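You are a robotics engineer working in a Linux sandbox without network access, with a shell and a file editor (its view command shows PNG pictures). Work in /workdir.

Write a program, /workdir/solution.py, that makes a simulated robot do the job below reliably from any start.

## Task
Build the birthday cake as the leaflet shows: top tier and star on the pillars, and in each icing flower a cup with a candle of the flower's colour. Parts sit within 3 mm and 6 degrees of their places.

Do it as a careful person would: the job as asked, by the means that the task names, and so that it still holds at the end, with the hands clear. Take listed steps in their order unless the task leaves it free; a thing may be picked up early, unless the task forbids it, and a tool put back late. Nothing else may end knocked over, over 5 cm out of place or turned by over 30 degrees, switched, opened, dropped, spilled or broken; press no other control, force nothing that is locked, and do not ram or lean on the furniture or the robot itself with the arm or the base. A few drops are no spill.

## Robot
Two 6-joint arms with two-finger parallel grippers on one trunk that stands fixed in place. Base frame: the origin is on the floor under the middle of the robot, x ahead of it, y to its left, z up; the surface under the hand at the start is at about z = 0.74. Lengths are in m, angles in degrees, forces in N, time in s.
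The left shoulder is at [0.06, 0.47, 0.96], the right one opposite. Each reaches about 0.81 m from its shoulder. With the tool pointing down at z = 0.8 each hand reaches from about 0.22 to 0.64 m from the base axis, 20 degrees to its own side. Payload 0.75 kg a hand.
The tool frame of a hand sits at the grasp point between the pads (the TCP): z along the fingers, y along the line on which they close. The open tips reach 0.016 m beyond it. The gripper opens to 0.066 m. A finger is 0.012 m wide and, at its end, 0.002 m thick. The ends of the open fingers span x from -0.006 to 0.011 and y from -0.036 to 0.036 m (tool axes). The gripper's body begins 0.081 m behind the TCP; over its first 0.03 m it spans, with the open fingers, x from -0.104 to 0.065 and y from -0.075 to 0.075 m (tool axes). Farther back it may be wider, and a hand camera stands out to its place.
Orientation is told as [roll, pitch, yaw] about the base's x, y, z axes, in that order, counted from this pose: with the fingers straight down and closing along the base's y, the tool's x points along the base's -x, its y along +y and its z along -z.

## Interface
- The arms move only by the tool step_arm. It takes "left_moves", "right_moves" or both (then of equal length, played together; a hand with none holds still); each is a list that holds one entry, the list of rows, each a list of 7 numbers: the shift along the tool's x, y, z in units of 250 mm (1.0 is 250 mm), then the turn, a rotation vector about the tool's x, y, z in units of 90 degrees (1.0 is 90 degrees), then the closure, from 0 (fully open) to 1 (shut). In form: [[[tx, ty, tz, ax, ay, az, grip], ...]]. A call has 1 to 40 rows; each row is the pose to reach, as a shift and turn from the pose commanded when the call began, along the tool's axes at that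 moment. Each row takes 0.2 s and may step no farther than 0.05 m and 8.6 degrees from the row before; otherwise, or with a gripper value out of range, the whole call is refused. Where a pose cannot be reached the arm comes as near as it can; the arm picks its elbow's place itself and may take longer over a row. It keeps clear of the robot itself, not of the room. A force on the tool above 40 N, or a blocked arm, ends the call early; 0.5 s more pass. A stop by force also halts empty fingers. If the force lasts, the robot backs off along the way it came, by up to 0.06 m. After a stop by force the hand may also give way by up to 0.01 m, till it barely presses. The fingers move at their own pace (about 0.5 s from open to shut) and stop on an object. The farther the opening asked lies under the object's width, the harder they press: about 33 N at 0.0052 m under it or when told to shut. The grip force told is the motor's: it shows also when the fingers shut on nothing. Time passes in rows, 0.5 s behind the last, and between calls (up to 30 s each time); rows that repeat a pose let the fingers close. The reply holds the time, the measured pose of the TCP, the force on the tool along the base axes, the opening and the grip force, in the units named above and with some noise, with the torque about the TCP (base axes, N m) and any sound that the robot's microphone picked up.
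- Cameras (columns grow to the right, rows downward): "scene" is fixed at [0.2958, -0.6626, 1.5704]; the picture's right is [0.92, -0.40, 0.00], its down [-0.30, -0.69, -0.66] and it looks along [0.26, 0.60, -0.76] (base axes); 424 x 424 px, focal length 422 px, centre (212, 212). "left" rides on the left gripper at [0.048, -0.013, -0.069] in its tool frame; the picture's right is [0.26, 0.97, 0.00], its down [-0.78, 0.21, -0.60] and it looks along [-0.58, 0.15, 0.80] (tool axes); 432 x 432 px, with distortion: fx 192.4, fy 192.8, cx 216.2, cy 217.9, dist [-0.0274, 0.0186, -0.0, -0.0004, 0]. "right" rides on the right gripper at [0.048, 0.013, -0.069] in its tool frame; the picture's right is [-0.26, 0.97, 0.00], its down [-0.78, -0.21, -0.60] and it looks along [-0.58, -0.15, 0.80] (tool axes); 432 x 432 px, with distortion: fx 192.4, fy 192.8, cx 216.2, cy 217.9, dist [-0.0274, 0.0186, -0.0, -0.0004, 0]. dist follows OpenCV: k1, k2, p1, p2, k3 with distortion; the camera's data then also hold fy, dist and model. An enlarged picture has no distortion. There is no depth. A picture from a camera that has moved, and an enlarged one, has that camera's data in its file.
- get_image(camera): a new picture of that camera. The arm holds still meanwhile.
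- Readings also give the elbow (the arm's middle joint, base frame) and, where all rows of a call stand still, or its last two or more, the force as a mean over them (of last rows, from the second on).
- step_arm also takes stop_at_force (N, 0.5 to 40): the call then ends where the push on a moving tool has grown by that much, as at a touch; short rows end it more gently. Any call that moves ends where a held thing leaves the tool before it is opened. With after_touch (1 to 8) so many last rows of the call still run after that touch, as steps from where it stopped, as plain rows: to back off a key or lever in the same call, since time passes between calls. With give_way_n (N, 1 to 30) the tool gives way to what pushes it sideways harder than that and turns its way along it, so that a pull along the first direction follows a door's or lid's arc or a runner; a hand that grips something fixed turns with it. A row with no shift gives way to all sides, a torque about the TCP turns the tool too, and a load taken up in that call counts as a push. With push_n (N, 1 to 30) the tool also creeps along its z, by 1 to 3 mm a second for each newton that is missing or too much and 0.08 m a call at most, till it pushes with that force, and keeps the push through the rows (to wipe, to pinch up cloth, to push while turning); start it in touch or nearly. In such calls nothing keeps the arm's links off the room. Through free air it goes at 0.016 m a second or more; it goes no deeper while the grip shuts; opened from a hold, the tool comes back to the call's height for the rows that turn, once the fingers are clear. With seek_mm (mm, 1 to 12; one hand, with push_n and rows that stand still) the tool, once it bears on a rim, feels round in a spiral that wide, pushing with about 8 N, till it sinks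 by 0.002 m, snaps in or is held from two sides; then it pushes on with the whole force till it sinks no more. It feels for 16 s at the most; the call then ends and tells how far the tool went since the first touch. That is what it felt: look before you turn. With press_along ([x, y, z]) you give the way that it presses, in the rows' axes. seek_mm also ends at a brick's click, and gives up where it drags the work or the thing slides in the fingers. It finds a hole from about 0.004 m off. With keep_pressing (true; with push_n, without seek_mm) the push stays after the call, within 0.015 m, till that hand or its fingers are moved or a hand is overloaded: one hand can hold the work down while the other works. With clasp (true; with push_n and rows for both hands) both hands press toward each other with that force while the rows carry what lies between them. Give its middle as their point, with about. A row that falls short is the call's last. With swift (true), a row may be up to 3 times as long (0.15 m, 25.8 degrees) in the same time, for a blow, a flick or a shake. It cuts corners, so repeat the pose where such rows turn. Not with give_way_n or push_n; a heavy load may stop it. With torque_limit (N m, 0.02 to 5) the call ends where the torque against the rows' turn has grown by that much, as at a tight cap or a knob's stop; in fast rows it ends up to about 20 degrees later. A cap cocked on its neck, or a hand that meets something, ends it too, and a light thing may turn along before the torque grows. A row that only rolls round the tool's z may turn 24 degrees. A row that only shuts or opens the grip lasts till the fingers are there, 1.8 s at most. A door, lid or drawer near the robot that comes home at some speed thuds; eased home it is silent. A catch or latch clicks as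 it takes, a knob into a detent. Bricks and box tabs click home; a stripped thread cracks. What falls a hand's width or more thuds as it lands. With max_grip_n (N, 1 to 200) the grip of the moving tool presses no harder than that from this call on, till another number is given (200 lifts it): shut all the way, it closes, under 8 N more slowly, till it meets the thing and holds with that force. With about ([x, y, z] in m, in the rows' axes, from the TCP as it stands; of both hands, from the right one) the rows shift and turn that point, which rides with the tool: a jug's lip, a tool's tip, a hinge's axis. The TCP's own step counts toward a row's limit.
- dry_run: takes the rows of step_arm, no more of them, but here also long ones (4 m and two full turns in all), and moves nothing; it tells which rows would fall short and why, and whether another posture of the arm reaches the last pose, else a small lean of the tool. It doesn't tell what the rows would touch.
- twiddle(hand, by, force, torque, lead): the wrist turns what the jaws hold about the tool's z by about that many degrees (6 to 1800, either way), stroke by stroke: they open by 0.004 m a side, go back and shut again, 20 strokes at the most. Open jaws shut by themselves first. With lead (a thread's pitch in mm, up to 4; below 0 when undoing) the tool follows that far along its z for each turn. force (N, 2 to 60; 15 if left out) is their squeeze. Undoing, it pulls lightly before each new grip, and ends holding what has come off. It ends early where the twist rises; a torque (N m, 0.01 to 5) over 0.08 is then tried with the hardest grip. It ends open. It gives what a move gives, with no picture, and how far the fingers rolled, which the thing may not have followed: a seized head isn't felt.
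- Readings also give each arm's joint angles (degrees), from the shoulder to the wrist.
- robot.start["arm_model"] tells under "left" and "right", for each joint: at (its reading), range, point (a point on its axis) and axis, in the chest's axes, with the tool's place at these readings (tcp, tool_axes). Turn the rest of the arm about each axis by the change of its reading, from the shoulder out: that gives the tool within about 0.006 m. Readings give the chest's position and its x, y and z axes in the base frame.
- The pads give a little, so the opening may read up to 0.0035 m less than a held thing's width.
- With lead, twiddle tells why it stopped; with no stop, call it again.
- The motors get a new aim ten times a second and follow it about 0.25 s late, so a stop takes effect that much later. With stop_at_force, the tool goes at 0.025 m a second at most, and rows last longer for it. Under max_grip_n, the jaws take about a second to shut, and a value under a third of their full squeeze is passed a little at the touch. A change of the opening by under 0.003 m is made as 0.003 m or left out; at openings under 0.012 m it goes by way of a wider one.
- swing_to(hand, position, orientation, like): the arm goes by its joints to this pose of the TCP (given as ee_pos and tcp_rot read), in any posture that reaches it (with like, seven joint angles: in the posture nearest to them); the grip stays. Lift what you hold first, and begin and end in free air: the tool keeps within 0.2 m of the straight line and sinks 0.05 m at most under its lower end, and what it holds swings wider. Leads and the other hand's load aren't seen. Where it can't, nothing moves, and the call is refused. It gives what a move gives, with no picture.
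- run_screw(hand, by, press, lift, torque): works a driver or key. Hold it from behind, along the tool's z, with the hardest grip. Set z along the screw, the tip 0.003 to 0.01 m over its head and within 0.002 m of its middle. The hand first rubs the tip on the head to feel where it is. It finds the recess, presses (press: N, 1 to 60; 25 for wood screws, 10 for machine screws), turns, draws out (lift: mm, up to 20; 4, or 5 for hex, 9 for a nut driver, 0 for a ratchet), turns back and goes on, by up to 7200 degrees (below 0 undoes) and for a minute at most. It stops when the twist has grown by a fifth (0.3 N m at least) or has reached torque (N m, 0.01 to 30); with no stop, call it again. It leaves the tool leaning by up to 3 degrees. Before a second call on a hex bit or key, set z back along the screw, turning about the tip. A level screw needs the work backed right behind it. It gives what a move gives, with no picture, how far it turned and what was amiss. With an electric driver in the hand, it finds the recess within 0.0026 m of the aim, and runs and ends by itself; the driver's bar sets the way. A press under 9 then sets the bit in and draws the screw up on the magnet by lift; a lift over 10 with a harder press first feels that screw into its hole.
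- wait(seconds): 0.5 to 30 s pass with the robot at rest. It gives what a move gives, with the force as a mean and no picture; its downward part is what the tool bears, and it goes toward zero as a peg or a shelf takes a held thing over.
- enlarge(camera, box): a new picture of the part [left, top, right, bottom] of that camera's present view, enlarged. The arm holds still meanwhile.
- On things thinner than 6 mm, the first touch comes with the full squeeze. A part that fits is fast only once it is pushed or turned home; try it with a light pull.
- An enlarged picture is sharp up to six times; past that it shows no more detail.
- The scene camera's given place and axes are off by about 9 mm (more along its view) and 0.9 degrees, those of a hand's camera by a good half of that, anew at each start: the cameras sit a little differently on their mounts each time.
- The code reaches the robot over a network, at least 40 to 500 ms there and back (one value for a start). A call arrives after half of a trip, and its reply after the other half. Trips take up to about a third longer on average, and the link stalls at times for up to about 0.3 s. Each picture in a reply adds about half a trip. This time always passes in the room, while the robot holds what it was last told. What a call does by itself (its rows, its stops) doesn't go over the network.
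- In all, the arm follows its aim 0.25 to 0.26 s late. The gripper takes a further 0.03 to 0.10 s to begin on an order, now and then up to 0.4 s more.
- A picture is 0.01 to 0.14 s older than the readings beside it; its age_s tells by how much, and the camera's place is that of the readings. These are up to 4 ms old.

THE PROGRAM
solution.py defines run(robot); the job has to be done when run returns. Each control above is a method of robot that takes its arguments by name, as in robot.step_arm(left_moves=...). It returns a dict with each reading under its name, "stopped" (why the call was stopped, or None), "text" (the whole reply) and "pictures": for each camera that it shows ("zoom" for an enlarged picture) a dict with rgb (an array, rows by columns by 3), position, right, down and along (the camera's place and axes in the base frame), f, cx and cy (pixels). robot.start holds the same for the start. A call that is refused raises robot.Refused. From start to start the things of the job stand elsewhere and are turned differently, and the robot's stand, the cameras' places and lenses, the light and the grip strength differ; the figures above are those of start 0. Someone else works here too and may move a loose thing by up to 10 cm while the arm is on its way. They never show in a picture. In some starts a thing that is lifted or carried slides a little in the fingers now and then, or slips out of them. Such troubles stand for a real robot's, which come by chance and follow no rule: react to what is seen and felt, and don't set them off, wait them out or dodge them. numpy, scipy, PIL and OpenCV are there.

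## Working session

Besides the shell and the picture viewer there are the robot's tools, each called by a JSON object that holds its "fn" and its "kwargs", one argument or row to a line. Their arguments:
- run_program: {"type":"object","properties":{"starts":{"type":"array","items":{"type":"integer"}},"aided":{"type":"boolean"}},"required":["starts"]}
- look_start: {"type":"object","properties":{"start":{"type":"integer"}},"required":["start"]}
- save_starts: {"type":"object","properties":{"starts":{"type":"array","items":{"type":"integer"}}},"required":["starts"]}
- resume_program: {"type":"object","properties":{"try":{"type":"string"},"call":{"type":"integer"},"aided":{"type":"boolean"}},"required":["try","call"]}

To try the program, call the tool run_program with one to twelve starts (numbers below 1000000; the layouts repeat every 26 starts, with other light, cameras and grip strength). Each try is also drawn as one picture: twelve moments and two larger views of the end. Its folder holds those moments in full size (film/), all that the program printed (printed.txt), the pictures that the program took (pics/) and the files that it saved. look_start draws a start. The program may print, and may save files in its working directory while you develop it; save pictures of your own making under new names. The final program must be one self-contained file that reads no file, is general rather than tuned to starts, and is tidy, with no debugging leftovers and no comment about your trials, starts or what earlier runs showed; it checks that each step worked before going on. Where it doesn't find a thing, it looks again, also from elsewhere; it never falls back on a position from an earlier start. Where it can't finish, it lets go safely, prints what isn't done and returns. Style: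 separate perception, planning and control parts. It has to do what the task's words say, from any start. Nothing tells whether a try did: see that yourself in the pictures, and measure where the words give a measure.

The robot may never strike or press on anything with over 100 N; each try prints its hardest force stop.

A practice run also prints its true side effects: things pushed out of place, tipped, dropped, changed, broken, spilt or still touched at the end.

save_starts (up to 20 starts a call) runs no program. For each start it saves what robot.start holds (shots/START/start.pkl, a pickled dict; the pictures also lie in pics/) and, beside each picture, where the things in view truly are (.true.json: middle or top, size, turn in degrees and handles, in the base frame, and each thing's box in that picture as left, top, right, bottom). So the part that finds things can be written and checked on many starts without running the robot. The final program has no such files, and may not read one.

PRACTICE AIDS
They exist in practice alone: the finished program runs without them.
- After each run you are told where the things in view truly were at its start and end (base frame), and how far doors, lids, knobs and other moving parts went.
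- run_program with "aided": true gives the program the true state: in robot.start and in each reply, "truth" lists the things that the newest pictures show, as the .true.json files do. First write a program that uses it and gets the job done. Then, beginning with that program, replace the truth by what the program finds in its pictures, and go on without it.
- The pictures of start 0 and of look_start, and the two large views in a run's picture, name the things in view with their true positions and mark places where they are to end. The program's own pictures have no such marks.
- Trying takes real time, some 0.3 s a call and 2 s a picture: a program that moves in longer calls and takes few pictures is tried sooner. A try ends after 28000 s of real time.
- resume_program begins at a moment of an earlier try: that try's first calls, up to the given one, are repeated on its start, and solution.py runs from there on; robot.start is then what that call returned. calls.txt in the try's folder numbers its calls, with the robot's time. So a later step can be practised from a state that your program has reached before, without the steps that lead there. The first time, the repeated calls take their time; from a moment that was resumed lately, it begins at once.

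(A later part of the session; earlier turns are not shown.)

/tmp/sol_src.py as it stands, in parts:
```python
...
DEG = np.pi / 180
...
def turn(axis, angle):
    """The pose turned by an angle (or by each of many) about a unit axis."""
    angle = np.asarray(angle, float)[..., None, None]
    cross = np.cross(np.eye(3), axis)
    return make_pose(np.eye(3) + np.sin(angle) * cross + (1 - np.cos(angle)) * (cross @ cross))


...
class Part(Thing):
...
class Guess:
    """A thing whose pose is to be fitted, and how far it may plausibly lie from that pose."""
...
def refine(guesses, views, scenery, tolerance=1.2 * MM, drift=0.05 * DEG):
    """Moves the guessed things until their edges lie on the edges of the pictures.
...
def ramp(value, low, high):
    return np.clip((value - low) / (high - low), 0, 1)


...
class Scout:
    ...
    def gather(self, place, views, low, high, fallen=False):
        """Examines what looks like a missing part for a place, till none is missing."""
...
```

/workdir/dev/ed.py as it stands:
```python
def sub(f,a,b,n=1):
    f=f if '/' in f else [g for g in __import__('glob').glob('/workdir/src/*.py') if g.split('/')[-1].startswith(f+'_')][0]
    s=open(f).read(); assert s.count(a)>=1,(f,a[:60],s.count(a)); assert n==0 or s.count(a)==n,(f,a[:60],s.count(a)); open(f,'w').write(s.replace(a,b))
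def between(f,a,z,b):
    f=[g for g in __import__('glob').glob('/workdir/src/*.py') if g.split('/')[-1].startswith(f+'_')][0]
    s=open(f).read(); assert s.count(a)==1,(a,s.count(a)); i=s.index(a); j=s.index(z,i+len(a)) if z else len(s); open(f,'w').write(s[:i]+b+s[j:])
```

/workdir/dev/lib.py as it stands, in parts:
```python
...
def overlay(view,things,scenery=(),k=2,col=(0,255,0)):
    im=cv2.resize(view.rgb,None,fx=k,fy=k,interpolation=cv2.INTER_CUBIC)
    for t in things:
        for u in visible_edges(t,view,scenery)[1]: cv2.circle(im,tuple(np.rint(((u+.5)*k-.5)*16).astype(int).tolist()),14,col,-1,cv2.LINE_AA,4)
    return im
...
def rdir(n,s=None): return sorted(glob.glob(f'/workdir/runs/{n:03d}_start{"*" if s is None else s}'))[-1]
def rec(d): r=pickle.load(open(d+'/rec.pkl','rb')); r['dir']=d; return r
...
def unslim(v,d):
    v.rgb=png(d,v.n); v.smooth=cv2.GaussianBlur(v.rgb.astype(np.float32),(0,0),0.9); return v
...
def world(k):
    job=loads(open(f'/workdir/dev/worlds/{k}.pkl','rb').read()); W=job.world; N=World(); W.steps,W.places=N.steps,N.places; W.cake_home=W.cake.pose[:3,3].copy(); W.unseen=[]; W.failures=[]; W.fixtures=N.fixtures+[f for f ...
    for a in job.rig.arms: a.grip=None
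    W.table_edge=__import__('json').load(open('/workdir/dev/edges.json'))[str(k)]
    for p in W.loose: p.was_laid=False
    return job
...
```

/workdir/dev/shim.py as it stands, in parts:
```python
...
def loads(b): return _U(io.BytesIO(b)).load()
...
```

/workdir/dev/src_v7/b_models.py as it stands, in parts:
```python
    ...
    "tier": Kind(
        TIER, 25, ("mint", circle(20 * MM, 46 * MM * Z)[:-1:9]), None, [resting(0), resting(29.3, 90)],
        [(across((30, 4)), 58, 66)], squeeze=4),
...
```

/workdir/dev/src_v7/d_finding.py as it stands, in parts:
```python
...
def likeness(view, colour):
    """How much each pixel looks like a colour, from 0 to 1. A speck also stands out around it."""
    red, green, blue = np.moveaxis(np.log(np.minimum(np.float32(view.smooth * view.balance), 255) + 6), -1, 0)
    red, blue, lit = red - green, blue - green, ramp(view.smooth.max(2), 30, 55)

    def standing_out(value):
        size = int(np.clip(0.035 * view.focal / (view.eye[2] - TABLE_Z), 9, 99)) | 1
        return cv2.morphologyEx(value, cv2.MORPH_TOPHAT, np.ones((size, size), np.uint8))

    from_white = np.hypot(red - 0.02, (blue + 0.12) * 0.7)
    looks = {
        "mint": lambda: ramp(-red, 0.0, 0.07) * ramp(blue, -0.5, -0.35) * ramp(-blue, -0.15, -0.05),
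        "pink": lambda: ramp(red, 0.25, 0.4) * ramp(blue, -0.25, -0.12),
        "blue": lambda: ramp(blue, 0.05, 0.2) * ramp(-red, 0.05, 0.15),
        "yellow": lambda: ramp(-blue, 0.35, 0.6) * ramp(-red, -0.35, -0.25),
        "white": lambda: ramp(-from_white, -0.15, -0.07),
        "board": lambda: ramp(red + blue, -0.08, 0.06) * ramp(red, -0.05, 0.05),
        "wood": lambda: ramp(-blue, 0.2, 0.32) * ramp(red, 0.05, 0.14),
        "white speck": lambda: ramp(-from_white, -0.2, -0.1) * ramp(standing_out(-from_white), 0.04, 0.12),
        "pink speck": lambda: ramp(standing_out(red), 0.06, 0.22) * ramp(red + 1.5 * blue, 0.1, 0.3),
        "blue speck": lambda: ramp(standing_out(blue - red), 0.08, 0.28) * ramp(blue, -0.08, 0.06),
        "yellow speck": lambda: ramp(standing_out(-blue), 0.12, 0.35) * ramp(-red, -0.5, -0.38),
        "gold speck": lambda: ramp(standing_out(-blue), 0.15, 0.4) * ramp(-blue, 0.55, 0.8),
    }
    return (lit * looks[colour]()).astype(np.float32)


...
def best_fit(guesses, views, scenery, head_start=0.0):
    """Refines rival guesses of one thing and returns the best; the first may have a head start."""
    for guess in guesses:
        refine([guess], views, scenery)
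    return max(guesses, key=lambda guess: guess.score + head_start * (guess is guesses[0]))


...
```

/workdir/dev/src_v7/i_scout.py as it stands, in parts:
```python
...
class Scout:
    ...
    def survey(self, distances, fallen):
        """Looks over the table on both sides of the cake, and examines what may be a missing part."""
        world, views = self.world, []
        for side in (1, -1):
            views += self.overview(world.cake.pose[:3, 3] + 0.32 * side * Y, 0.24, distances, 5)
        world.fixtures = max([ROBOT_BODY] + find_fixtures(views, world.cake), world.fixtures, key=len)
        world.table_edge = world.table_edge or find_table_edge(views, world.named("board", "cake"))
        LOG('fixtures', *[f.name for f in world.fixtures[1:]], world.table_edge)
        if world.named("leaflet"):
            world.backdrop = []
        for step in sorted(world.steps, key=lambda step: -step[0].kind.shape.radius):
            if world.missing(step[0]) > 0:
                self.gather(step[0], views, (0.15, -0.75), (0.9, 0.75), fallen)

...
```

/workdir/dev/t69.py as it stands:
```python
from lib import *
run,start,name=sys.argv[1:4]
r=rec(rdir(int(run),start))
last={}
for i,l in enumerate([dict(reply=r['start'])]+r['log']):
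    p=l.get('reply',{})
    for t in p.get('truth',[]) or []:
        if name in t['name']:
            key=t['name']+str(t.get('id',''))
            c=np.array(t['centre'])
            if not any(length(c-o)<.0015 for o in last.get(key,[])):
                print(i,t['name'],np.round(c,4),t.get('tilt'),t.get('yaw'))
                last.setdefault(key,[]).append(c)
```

View /workdir/pics/o.png

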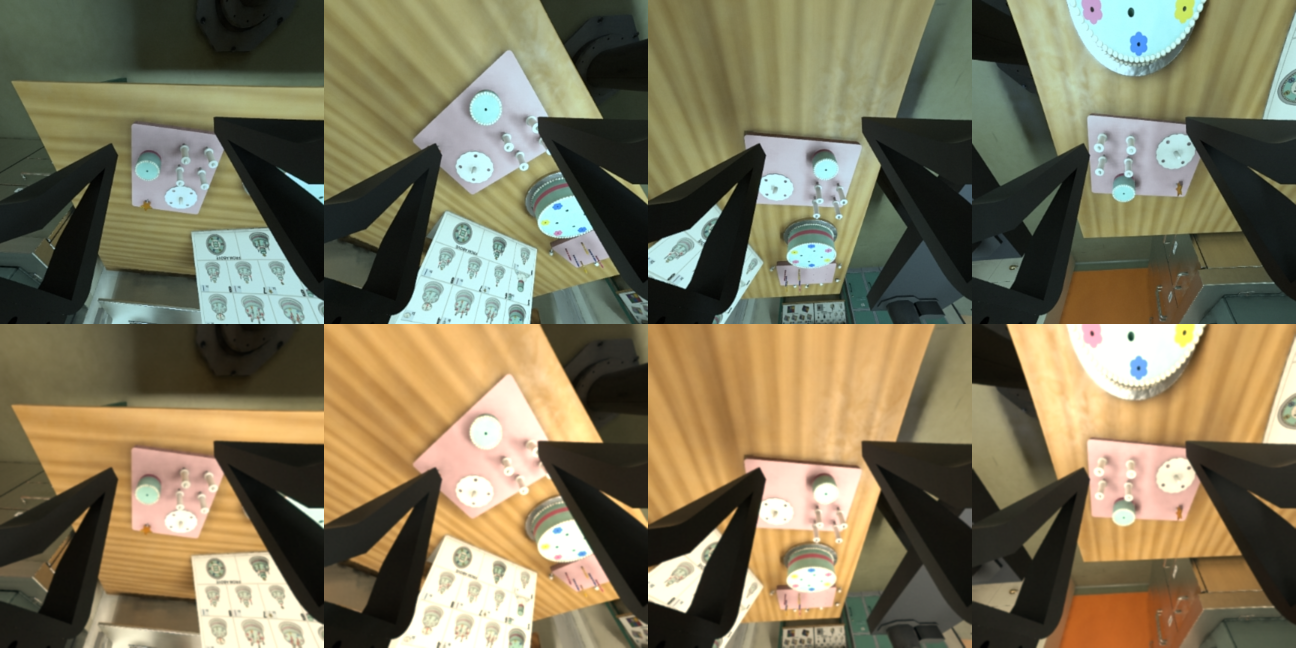

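```bash
cd /workdir/dev; python3 t69.py 045 2019 plate | awk 'NR<2 || ($1>835 && $1<846) || $1>900' | cut -c1-80 | head -24; python3 t69.py 045 2019 iced | tail -n +1 | awk '$1<845' | tail -1; grep -oE '(f: \[[0-9./]*\] )*[0-9]+ examined plate[^T]*' ../runs/045_*/full.txt | cut -c9-120; cat > t80.py <<'E'
from lib import *
r=rec(rdir(45,'2019'))
V=[(n,loads(b)) for n,t,b in r['marks'] if t=='view' and n<=840]
V=[x for x in V if x[1][0]=='examine' and any(t.name=='plate' for t in x[1][2])][:2]+V[-2:]
ims=[overlay(unslim(v,r['dir']),[t for t in th if t.name=='plate'],th,1) for n,(tag,v,th) in V]
cv2.imwrite('/workdir/pics/o.png',np.hstack(ims)[...,::-1])
E
python3 t80.py
```

```text
0 separator plate [ 0.604 -0.401  0.774] 0 -81.0
837 separator plate [ 0.505 -0.07   0.905] 0 -43.0
838 separator plate [ 0.505 -0.07   0.901] 0 -44.0
840 separator plate [ 0.505 -0.07   0.899] 0 -44.0
842 separator plate [ 0.504 -0.07   0.895] 0 -43.0
843 separator plate [ 0.505 -0.07   0.893] 0 -43.0
845 separator plate [ 0.503 -0.07   0.915] 1 -43.0
915 separator plate [ 0.577 -0.395  0.775] 0 -95.0
917 separator plate [ 0.577 -0.395  0.781] 0 -95.0
918 separator plate [ 0.576 -0.396  0.785] 0 -95.0
920 separator plate [ 0.578 -0.395  0.793] 0 -95.0
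924 separator plate [ 0.555 -0.245  0.934] 1 -69.0
925 separator plate [ 0.503 -0.07   0.92 ] 1 -43.0
926 separator plate [ 0.504 -0.069  0.914] 0 -43.0
930 separator plate [ 0.504 -0.071  0.903] 1 -43.0
939 separator plate [ 0.505 -0.07   0.89 ] 0 -43.0
940 separator plate [ 0.505 -0.07   0.887] 0 -43.0
969 separator plate [ 0.504 -0.072  0.893] 0 -42.0
972 separator plate [ 0.524 -0.096  0.893] 0 -44.0
1316 separator plate [ 0.523 -0.094  0.894] 7 -45.0
1324 separator plate [ 0.526 -0.094  0.895] 14 -46.0
1326 separator plate [ 0.504 -0.068  0.869] 52 -41.0
1426 separator plate [ 0.506 -0.068  0.868] 52 -43.0
1430 separator plate [ 0.518 -0.07   0.87 ] 55 -57.0
744 iced birthday cake [ 0.505 -0.07   0.781] 0 -178.0
045_start104/full.txt:f: [0.86/587] 79 examined plate 0.90 582.0 -306.0 774.2; None 
045_start111/full.txt:f: [0.85/563] 81 examined plate 0.89 592.0 -298.0 774.2; None 
045_start112/full.txt:f: [0.66/597] f: [0.82/918] 85 examined plate 0.90 596.0 -280.0 774.2; None 
045_start113/full.txt:f: [0.86/586] 82 examined plate 0.88 700.0 -334.0 774.2; None 
045_start116/full.txt:f: [0.88/573] 80 examined plate 0.92 572.0 -296.0 774.2; None 
045_start126/full.txt:f: [0.85/618] 79 examined plate 0.92 562.0 -274.0 774.2; None 
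045_start20/full.txt:f: [0.84/625] 79 examined plate 0.90 628.0 -284.0 774.2; None 
045_start2013/full.txt:f: [0.84/644] 84 examined plate 0.88 476.0 -328.0 774.2; None 
045_start2019/full.txt:f: [0.68/597] 84 examined plate 0.59 600.0 -404.0 774.2; None 
045_start2019/full.txt:f: [0.19/405] 980 examined plate 0.47 534.6 -107.1 836.2; None False
045_start2019/full.txt:f: [0.46/45] f: [0.51/102] f: [0.53/104] 991 examined plate 0.30 508.6 24.9 836.2; None F
045_start2019/full.txt:f: [0.19/238] 997 examined plate 0.14 414.6 -59.1 754.2; None False
045_start2019/full.txt:f: [0.09/421] 1003 examined plate 0.07172 456.6 -185.1 754.2; None False
045_start2019/full.txt:f: [0.16/514] 1016 examined plate 0.63 602.6 90.9 774.2; None False
045_start2019/full.txt:f: [0.09/571] 1022 examined plate 0.59 452.6 176.9 774.2; None False
045_start2019/full.txt:f: [0.20/287] 1028 examined plate 0.46 528.6 -119.1 754.2; None False
045_start2019/full.txt:f: [0.26/139] 1034 examined plate 0.27 424.6 -39.1 754.2; None False
045_start2019/full.txt:f: [0.08/563] 1060 examined plate 0.50 500.0 -398.0 774.2; None False
045_start2019/full.txt:f: [0.11/509] 1065 examined plate 0.48 452.0 198.0 774.2; None False
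045_start2019/full.txt:1065 examined plate 0.38 840.0 -144.0 754.2; None False
045_start2019/full.txt:f: [0.16/452] 1071 examined plate 0.37 484.0 -14.0 836.2; None False
045_start2019/full.txt:f: [0.08/609] 1102 examined plate 0.56 606.0 -382.0 774.2; None False
045_start2019/full.txt:f: [0.21/623] 1108 examined plate 0.52 810.0 -354.0 754.2; None False
045_start2019/full.txt:f: [0.16/447] 1114 examined plate 0.50 474.0 -116.0 836.2; None False
045_start2019/full.txt:f: [0.15/635] 1119 examined plate 0.36 274.0 -674.0 754.2; None False
045_start2019/full.txt:f: [0.33/522] 1145 examined plate 0.64 816.0 -298.0 754.2; None False
045_start2019/full.txt:f: [0.10/563] 1150 examined plate 0.42 448.0 -414.0 774.2; None False
045_start2019/full.txt:f: [0.35/59] f: [0.46/133] f: [0.19/438] 1161 examined plate 0.37 496.0 16.0 754.2; None 
045_start2019/full.txt:f: [0.04/555] 1166 examined plate 0.30 606.0 -444.0 774.2; None False
045_start2019/full.txt:f: [0.08/583] 1191 examined plate 0.53 618.0 -388.0 774.2; None False
045_start2019/full.txt:f: [0.15/615] 1196 examined plate 0.44 454.0 212.0 774.2; None False
045_start2019/full.txt:f: [0.07/556] 1201 examined plate 0.42 470.0 -444.0 774.2; None False
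045_start2019/full.txt:1201 examined plate 0.37 858.0 -36.0 754.2; None False
045_start2019/full.txt:1221 examined plate 0.55 856.0 -36.0 754.2; None False
045_start2019/full.txt:f: [0.07/626] 1226 examined plate 0.51 564.0 -386.0 774.2; None False
045_start2019/full.txt:f: [0.21/250] 1231 examined plate 0.44 486.0 -128.0 754.2; None False
045_start2019/full.txt:f: [0.24/527] 1235 examined plate 0.38 236.0 -510.0 754.2; None False
045_start2046/full.txt:f: [0.87/612] 78 examined plate 0.78 474.0 -276.0 774.2; None 
045_start2057/full.txt:f: [0.84/576] 81 examined plate 0.89 504.0 -274.0 774.2; None 
045_start72/full.txt:f: [0.82/601] 91 examined plate 0.74 626.0 -284.0 774.2; None 
```

View /workdir/pics/o.png

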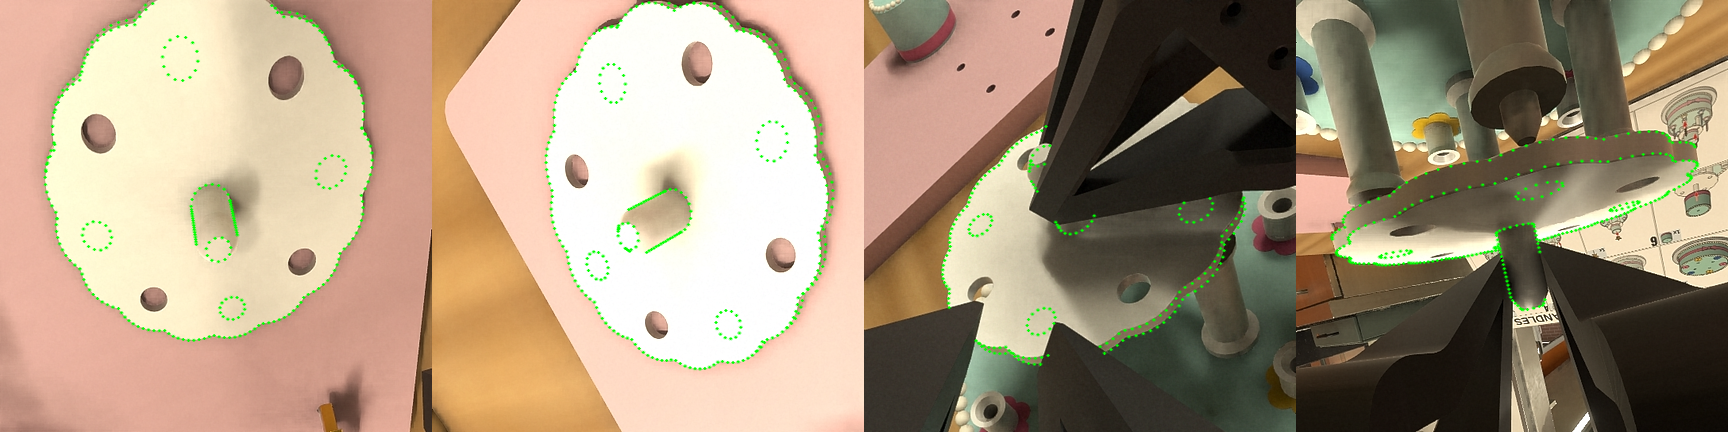

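```bash
cd /workdir/dev; cat > e42.py <<'E'
from ed import *
sub('d','''    red, green, blue = np.moveaxis(np.log(np.minimum(np.float32(view.smooth * view.balance), 255) + 6), -1, 0)
''','''    colours = np.float32(view.smooth * view.balance)
    colours += ramp(view.smooth, 238, 252) * (colours.max(2, keepdims=True) - colours)    # burnt-out channels
    red, green, blue = np.moveaxis(np.log(colours + 6), -1, 0)
''')
sub('d','''        "pink": lambda''','''        "pale": lambda: ramp(-red, -0.09, -0.02) * ramp(blue, -0.45, -0.3) * ramp(-blue, -0.15, -0.05),
        "pink": lambda''')
sub('b','TIER, 25, ("mint",','TIER, 25, ("pale",')
sub('d','''    """Refines rival guesses of one thing and returns the best; the first may have a head start."""
    for guess in guesses:
        refine([guess], views, scenery)
    return max(guesses, key=lambda guess: guess.score + head_start * (guess is guesses[0]))
''','''    """Refines rival guesses of one part and returns the best; the first may have a head start.

    The plate's rim looks the same from each scallop, so those turns are tried as well.
    """
    def best_of(rivals, bonus):
        for rival in rivals:
            refine([rival], views, scenery)
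        return max(rivals, key=lambda rival: rival.score + bonus * (rival is rivals[0]))

    best = best_of(guesses, head_start)
    if best.thing.name == "plate":
        poses = best.thing.pose @ turn(Z, np.arange(4) * 22.5 * DEG)
        return best_of([Guess(Part("plate", pose), 0.5, 0.5) for pose in poses], 0.03)
    return best
''')
sub('i','''self.gather(step[0], views, (0.15, -0.75), (0.9, 0.75), fallen)''','''self.gather(step[0], views, (world.table_edge - 0.02, -0.75), (0.9, 0.75), fallen)''')
E
python3 e42.py; for s in 104 111 112 113 116 72; do echo == $s; grep -E 'PUSH|s: |could not be pushed| cake \[' ../runs/045_start$s/full.txt | grep -B2 'SETBACK the cake could' | grep -vE '^--|^Setback' | sed -E 's/d: [^;]*; [0-9.e-]* //g' | cut -c1-260; done
```

```text
== 104
@703 703 PUSH right -52.0 30.0 0.0;
s: 1.0 1.8 4.3; 2.48 2.78 Setback: the cake could not be pushed.
716 SETBACK the cake could not be pushed
@721 721 PUSH right -52.0 30.0 0.0;
s: -0.0 -0.1 3.4; 1.67 3.83 s: 1.3 2.3 4.1; 7.65 2.06 Setback: the cake could not be pushed.
736 SETBACK the cake could not be pushed
@741 741 PUSH right -52.0 30.0 0.0;
s: 0.2 0.4 4.2; 1.62 3.89 Setback: the cake could not be pushed.
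754 SETBACK the cake could not be pushed
== 111
@681 681 PUSH right -25.7 30.6 0.0;
Setback: the cake could not be pushed.
690 SETBACK the cake could not be pushed
== 112
@666 666 PUSH right -38.6 46.0 0.0;
s: 0.9 0.7 1.8; 0.74 5.04 s: 2.7 2.3 4.7; 6.90 3.03 Setback: the cake could not be pushed.
682 SETBACK the cake could not be pushed
@714 714 PUSH right -34.6 20.0 0.0;
s: 0.8 1.4 4.2; 3.11 1.96 Setback: the cake could not be pushed.
729 SETBACK the cake could not be pushed
@759 759 PUSH left -23.0 -19.3 0.0;
s: 0.2 -0.2 3.4; 0.84 4.90 s: 1.9 -2.2 5.9; 7.18 2.67 Setback: the cake could not be pushed.
773 SETBACK the cake could not be pushed
@778 778 PUSH left -23.0 -19.3 0.0;
s: 0.2 -0.3 1.6; -1.32 7.72 s: 1.4 -1.6 5.1; 7.13 2.74 Setback: the cake could not be pushed.
793 SETBACK the cake could not be pushed
== 113
@602 602 PUSH right -15.0 26.0 0.0;
s: 1.5 0.9 4.3; 3.98 0.82 Setback: the cake could not be pushed.
618 SETBACK the cake could not be pushed
@880 880 PUSH right -38.3 32.1 0.0;
s: 0.8 1.0 4.8; 3.43 1.54 Setback: the cake could not be pushed.
894 SETBACK the cake could not be pushed
== 116
@789 789 PUSH left -46.0 -38.6 0.0;
s: 1.1 -1.3 4.8; 3.16 1.89 Setback: the cake could not be pushed.
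801 SETBACK the cake could not be pushed
== 72
@1460 1460 PUSH left 90.0 0.0 0.0;
s: 0.0 -3.4 3.8; 2.74 2.43 s: 0.0 -5.6 4.2; 8.16 1.40 Setback: the cake could not be pushed.
1477 SETBACK the cake could not be pushed
```

```bash
cd /workdir; ls; ls src dev | head -150; wc -l src/*.py; cat dev/build.sh; cat dev/x8.py
```

```text
dev
mont.py
pics
runs
shots
solution.py
src
start0
dev:
build.sh
caketop.npy
cal1.py
cal2.py
cal3.py
cal4.py
common.py
e1.py
e10.py
e2.py
e3.py
e4.py
e40.py
e41.py
e42.py
e5.py
e6.py
e7.py
e8.py
e9.py
ed.py
edges.json
feas.py
fine.pkl
fr.py
gripview.py
kin.py
lg.py
lg.sh
lib.py
obs5.pkl
old_h_job.py
old_i_handling.py
partview.py
prof.py
res.sh
sb.sh
seqs.pkl
shim.py
show.py
sight6.pkl
sim.py
src_v1
src_v2
src_v3
src_v4
src_v5
src_v6
src_v7
t1.py
t10.py
t11.py
t12.py
t13.py
t14.py
t15.py
t16.py
t17.py
t18.py
t19.py
t2.py
t20.py
t21.py
t22.py
t23.py
t24.py
t25.py
t26.py
t27.py
t28.py
t29.py
t3.py
t30.py
t31.py
t32.py
t33.py
t34.py
t35.py
t36.py
t37.py
t38.py
t39.py
t4.py
t40.py
t41.py
t42.py
t43.py
t44.py
t45.py
t46.py
t47.py
t48.py
t49.py
t5.py
t50.py
t51.py
t52.py
t53.py
t54.py
t55.py
t56.py
t57.py
t58.py
t59.py
t6.py
t60.py
t61.py
t62.py
t63.py
t64.py
t65.py
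t66.py
t67.py
t68.py
t69.py
t7.py
t70.py
t71.py
t72.py
t73.py
t74.py
t75.py
t76.py
t77.py
t78.py
t79.py
t8.py
t80.py
t9.py
truth.py
verdict.py
worlds
x0.py
x1.py
x10.py
x11.py
x12.py
x2.py
x3.py
x4.py
x5.py
x6.py
x7.py
x8.py
x9.py
xr.py

src:
a_geometry.py
   206 src/a_geometry.py
   470 src/b_models.py
   219 src/c_fitting.py
   407 src/d_finding.py
   206 src/f_planning.py
   414 src/g_moves.py
   317 src/h_control.py
   378 src/i_scout.py
   164 src/j_handling.py
   138 src/k_job.py
  2919 total
#!/bin/bash
cd /workdir; cat src/[a-z]_*.py dev/shim.py dev/$1 > solution.py; python3 -c "import ast;ast.parse(open('/workdir/solution.py').read())"
def main(robot):
    job=Job(robot); setjob(job); job.build(); job.finish()
    print('# setbacks',job.setbacks,'undone',[str(p) for p in job.world.places if not p.part])
run=dev(main)
```

```bash
cd /workdir; cat src/h_control.py
```

```text
# ======================================================================================
# Control: the arms with their soft, sticking joints, and their cameras
# ======================================================================================

GIVE = np.array([1.7, 0.0, 0.75, 2.8, 1.2, 0.0]) * DEG    # of each joint to a push on the cake, per metre of lever


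class Lost(Trouble):
    """A part is not where it was, in the fingers or on the table."""

    def __init__(self, part, message):
        super().__init__(f"a {part.name} {message}")
        self.part = part


class Arm:
    """What is known of one arm: its readings, what it was last told, and what it holds."""

    def __init__(self, hand, readings):
        self.hand, self.kinematics = hand, Kinematics(hand)
        self.home = np.array([-10 if hand == "left" else 10, -15, 92, 0, 88, 0]) * DEG
        self.q, self.closure, self.squeeze = None, 0.0, 200
        self.load, self.hold = None, None    # a held part, and its pose in the tool frame
        self.grip = None                     # how it is held
        self.camera_offsets = []             # of the camera's told place from the readings
        self.lens, self.balance = readings["pictures"][hand], None
        self.update(readings)
        self.guess_command()

    def update(self, readings):
        told = Rotation.from_euler("xyz", readings[f"{self.hand}_tcp_rot"], degrees=True).as_matrix()
        tool = make_pose(told, readings[f"{self.hand}_ee_pos"]) @ TOOL_DOWN
        self.q = self.kinematics.read(readings[f"{self.hand}_joint angles"], tool)
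        self.opening = readings[f"{self.hand}_opening"]

    def guess_command(self):
        """After a stop the command is not known exactly; the next journey sets it anew."""
        self.command = self.kinematics.nominal(self.q - self.kinematics.friction(self.q).mean(0))
        self.sure, self.band_errors = False, np.zeros((2, 6))

    @property
    def tool(self):
        return self.kinematics.tool(self.q)

    @property
    def eye(self):
        return apply(self.tool, self.kinematics.eye()[:3, 3])

    @property
    def aim(self):
        return self.kinematics.nominal_joints(self.command)

    @property
    def held_down(self):
        """How far the tool is below where friction alone could keep it."""
        free = self.aim + np.clip(self.q - self.aim, *self.kinematics.friction(self.q))
        return (self.kinematics.tool(free) - self.tool)[2, 3]

    def levers(self, point):
        """How a point of the tool moves with each joint (rows)."""
        places = apply(self.kinematics.tool(self.q + np.vstack([np.zeros(6), np.eye(6) * 1e-4])), point)
        return (places[1:] - places[0]) / 1e-4

    def postures(self, tools):
        """Joint readings for tool poses, even a little outside the working ranges."""
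        q = self.kinematics.nominal_joints(inverse(self.kinematics.base()) @ np.array(tools))
        if np.isnan(q).any():
            raise Trouble(f"the {self.hand} arm cannot reach so far")
        return q - self.kinematics.errors[:6]

    def band(self, q):
        return [edge + error for edge, error in zip(self.kinematics.friction(q), self.band_errors)]

    def learn_band(self, moved):
        """A joint that has just moved rests at the trailing edge of its friction band."""
        off, (low, high) = self.q - self.aim, self.band(self.q)
        trailing = [(moved > 0.08 * DEG) & (2 * off < low + high), (moved < -0.08 * DEG) & (2 * off > low + high)]
        trust = np.where([off < low, off > high], 0.8, 0.4 * np.array(trailing))
        self.band_errors = np.clip(self.band_errors + trust * (off - [low, high]), -1.5 * DEG, 1.5 * DEG)
        if np.abs(moved).max() > 8 * DEG:
            self.band_errors *= 0.3

    def aims_for(self, postures):
        """Aims that draw the joints through the postures in spite of weight and friction."""
        postures = np.vstack([self.q, postures])
        low, high = self.band(postures)
        shares = [np.clip((self.q - self.aim - low[0]) / (high[0] - low[0]), 0, 1)]
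        for step in np.diff(postures, axis=0):
            shares.append(np.clip(shares[-1] - step / (0.1 * DEG), 0, 1))
        return (postures - low - np.array(shares) * (high - low))[1:]

    def command_for(self, point, goal):
        """The command, shifted but not turned, that brings a point of the tool towards a goal."""
        probes = np.vstack([np.zeros(3), np.eye(3) * MM])
        aims = self.kinematics.nominal_joints(shift(probes) @ self.command)
        by_shift, by_joint, way = (aims[1:] - aims[0]).T / MM, self.levers(point).T, goal - apply(self.tool, point)
        off, (low, high), step = self.q - aims[0], self.band(self.q), np.zeros(3)
        for _ in range(30):
            pulled = off - by_shift @ step
            moved = np.clip(pulled, np.minimum(low, off), np.maximum(high, off)) - pulled
            step += 0.6 * (way - by_joint @ moved)
        if not np.isfinite(step).all():
            raise Trouble(f"the {self.hand} arm is at the end of its reach")
        return shift(step) @ self.command

    def true_camera(self, told):
        """The true pose of the camera for the pose that a picture is told with."""
        return self.kinematics.tool(self.joints_at(told)) @ self.kinematics.eye()

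    def joints_at(self, told):
        offset = np.median(self.camera_offsets, axis=0)
        return self.kinematics.nominal_joints(shift(-offset) @ told @ inverse(self.kinematics.mount))


def told_pose(picture):
    axes = np.array([picture["right"], picture["down"], picture["along"]]).T
    return make_pose(Rotation.from_matrix(axes).as_matrix(), picture["position"])


class Rig:
    """Moves the arms and takes their pictures."""

    def __init__(self, robot):
        self.robot = robot
        self.arms = [Arm(hand, robot.start) for hand in HANDS]
        self.moves = 0

    def other(self, arm):
        return self.arms[arm is self.arms[0]]

    def call(self, name, **arguments):
        try:
            reply = getattr(self.robot, name)(**arguments)
        except self.robot.Refused as refusal:
            raise Trouble(f"{name} was refused: {refusal}") from None
        if "left_ee_pos" in reply:
            self.moves += 1
            for arm in self.arms:
                arm.update(reply)
                if arm.load:
                    arm.load.pose = arm.tool @ arm.hold
        return reply

    def play(self, commands, **options):
        """Sends rows of commanded poses, given for one arm or, equally many, for both."""
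        for first in range(0, len(next(iter(commands.values()))), 40):
            moves, before = {}, {arm: arm.q for arm in commands}
            for arm, poses in commands.items():
                poses = np.array(poses[first:first + 40])
                steps = difference(inverse(arm.command) @ poses, np.eye(4)) / np.repeat([0.25, np.pi / 2], 3)
                moves[f"{arm.hand}_moves"] = [np.c_[steps, [arm.closure] * len(steps)].tolist()]
            reply = self.call("step_arm", **moves, **options)
            for arm, poses in commands.items():
                arm.command = poses[first:first + 40][-1]
                arm.learn_band(arm.q - before[arm])
                if reply["stopped"] or "out of reach" in reply["text"]:
                    arm.guess_command()
            for arm in self.arms:
                if arm.load and not arm.grip.is_met_at(arm.opening, 0.3):
                    part, arm.load = arm.load, None
                    raise Lost(part, "slipped out of the fingers")
            if reply["stopped"]:
                raise Trouble(f"the arm was stopped: {reply['stopped']}")
            for arm in commands if "out of reach" in reply["text"] else ():
                self.resume(arm)

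    def rows(self, arm, postures, pace):
        """Commanded poses that lead through the postures at a pace (metres a row)."""
        aims = np.vstack([arm.aim, arm.aims_for(postures)])
        aims = np.vstack([np.linspace(a, b, 4, endpoint=False) for a, b in zip(aims, aims[1:])] + [aims[-1]])
        poses = arm.kinematics.nominal(aims)
        steps = difference(poses[1:], poses[:-1])
        effort = np.max([length(steps[:, :3]) / pace, length(steps[:, 3:]) / (8 * DEG),
                         np.abs(np.diff(aims, axis=0)).max(1) / (12 * DEG)], axis=0)
        effort = np.r_[0, np.cumsum(effort + 1e-9)]
        at = np.linspace(0, effort[-1], int(effort[-1]) + 2)[1:]
        return list(arm.kinematics.nominal(np.stack([np.interp(at, effort, a) for a in aims.T], -1)))

    def travel(self, arm, waypoints, pace=0.045):
        """Goes through free air, evenly by the joints from each posture to the next."""
        self.resume(arm)
        for goal in waypoints:
            self.play({arm: self.rows(arm, np.linspace(arm.q, goal, 12)[1:], pace)})

    def resume(self, arm):
        """Makes the command known again by naming a pose where the arm stands."""
        if not arm.sure:
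            aim = arm.q - arm.kinematics.friction(arm.q).mean(0)
            pose = arm.kinematics.nominal(aim)
            angles = Rotation.from_matrix((pose @ TOOL_DOWN)[:3, :3]).as_euler("xyz", degrees=True)
            self.call("swing_to", hand=arm.hand, position=pose[:3, 3].tolist(), orientation=angles.tolist(),
                      like=np.insert(np.degrees(aim * arm.kinematics.signs), 2, 0).tolist())
            arm.command, arm.sure = pose, True

    def line(self, arm, goal, pace=0.012):
        """Moves the tool straight to a pose."""
        start = arm.tool
        way = difference(goal, start)
        shares = np.linspace(0, 1, int(length(way[:3]) / 0.004) + 3)[1:]
        self.play({arm: self.rows(arm, arm.postures([nudged(start, way * s) for s in shares]), pace)})

    def lift(self, arm, height, pace=0.012):
        self.line(arm, shift(height * Z) @ arm.tool, pace)

    def draw_out(self, arm, height):
        """Lifts a held part, at first by short steps; returns False, with the part set back, if it sticks."""
        start = arm.tool
        for step in np.array([2, 3, 4, 4, 4]) * MM:
            self.line(arm, shift(((arm.tool - start)[2, 3] + step) * Z) @ start, 0.008)
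            LOG('   up', difference(arm.tool, start)[:3] / MM, float(arm.held_down / MM))
            if arm.held_down > 8 * MM:
                self.ease(arm, start)
                return False
        self.line(arm, shift(height * Z) @ start, 0.008)
        return True

    def ease(self, arm, goal):
        """Moves the tool to a pose nearby, and no longer presses or pulls."""
        arm.band_errors = np.zeros((2, 6))
        self.line(arm, goal)

    def shove(self, arm, point, touch, way):
        """Pushes the cake along a level way from the tool pose of the touch; returns how far it went.

        The joints are braced for the push. It ends early where the point of the tool rises or is held up.
        """
        ahead, gone, lag = unit(way), 0.0, 0.0
        self.line(arm, touch)
        for count in range(40):
            if count < 2:
                arm.band_errors -= GIVE / 2 * (arm.levers(point) @ ahead)
            step, before = min(6 * MM, length(way) - gone), gone
            self.line(arm, shift((gone + step) * ahead - min(count, 2) * 1.5 * MM * Z) @ touch)
            off = apply(arm.tool, point) - apply(touch, point)
            gone = off @ ahead
            lag = max(0.0, lag + step - 1.3 * (gone - before))
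            LOG('   shove', (off - gone * ahead) / MM, float(gone / MM), float(lag / MM))
            if gone > length(way) - 2 * MM or off[2] > 4 * MM or lag > 0.02:
                break
        return gone

    def creep(self, arm, point, goal, step):
        """One fine step of a point of the tool, steering sideways for a goal; returns where it is then."""
        here = apply(arm.tool, point)
        aside = goal - here - (goal - here) @ unit(step) * unit(step)
        way = arm.command_for(point, here + step + 0.6 * aside)[:3, 3] - arm.command[:3, 3]
        count = int(length(way) / 0.006) + 1
        self.play({arm: [shift(way * (n + 1) / count) @ arm.command for n in range(count)]})
        return apply(arm.tool, point)

    def feed(self, arm, point, goal, stride, ahead=-Z):
        """Feeds a point of the tool ahead to a goal, steering sideways; returns the way that is left.

        The joints never turn back. A tool that falls behind is bearing on something, and ends it.
        """
        left, lag = (goal - apply(arm.tool, point)) @ ahead, 0.0
        for _ in range(40):
            if left < 0.6 * MM or lag > 4 * MM:
                break
            step, before = min(left, np.clip(left / 2, 2 * MM, stride)), left
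            here = self.creep(arm, point, goal, step * ahead)
            left = (goal - here) @ ahead
            lag = max(0.0, lag + step - 1.3 * (before - left))
            LOG('   down', (here - goal) / MM, lag / MM)
        return left

    def approach(self, arm, point, goal, ahead=-Z):
        """Comes up to a tool pose along a direction; returns the way that is left."""
        way = (goal - arm.tool)[:3, 3] @ ahead
        for gone in (0.007, 0.014):
            self.line(arm, shift((gone - way) * ahead) @ goal)
        return self.feed(arm, point, apply(goal, point), 0.01, ahead)

    def aim_at(self, arm, point, mouth):
        """Steers a point of the tool down to just over the mouth of a hole; returns whether it got there."""
        start = shift(mouth + 9 * MM * Z - apply(arm.tool, point)) @ arm.tool
        for _ in range(40):
            off, turned = apply(arm.tool, point) - mouth, length(difference(arm.tool, start)[3:]) > 3 * DEG
            LOG('   centre', off / MM, *['T'] * int(turned))
            if off[2] < 3.2 * MM and length(off[:2]) < 0.8 * MM and not turned:
                return True
            if off[2] < 1.5 * MM or turned:
                self.line(arm, start)
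            else:
                self.creep(arm, point, mouth, -Z * np.clip(0.4 * (off[2] - 2 * MM), 0.5 * MM, 2 * MM))
        return False

    def open(self, arm, opening):
        arm.load, arm.closure = None, float(np.clip(1 - opening / FULL_OPENING, 0, 1))
        self.play({arm: [arm.command] * 2})

    def shut(self, arm, squeeze=200):
        options = {"max_grip_n": squeeze} if squeeze != arm.squeeze else {}
        arm.closure, arm.squeeze = 1.0, squeeze
        self.play({arm: [arm.command] * 2}, **options)

    def picture(self, arm, target=None, radius=0.0):
        """A view from an arm's camera: the whole of it, or enlarged round a ball."""
        if target is None:
            picture = self.call("get_image", camera=arm.hand)["pictures"][arm.hand]
        else:
            whole = View(arm.lens, arm.tool @ arm.kinematics.eye())
            pixels = whole.project(target + radius * np.vstack([whole.pose[:3, :2].T, -whole.pose[:3, :2].T]))
            half = np.clip(np.ptp(pixels, axis=0).max() / 2, 36, whole.size.min() / 2)
            middle = np.clip(pixels.mean(0), half, whole.size - half)
            box = np.rint(np.r_[middle - half, middle + half]).astype(int).tolist()
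            picture = self.call("enlarge", camera=arm.hand, box=box)["pictures"]["zoom"]
        told = told_pose(picture)
        arm.camera_offsets.append(told[:3, 3] - (arm.kinematics.nominal(arm.q) @ arm.kinematics.mount)[:3, 3])
        hands = [thing for a in self.arms for thing in arm_things(a, a.q, a.opening)]
        view = View(picture, arm.true_camera(told), (arm.hand, self.moves), hands)
        if arm.balance is None and target is None:
            arm.balance = colour_balance(view)
        view.told, view.balance = told, view.balance if arm.balance is None else arm.balance
        return view
```

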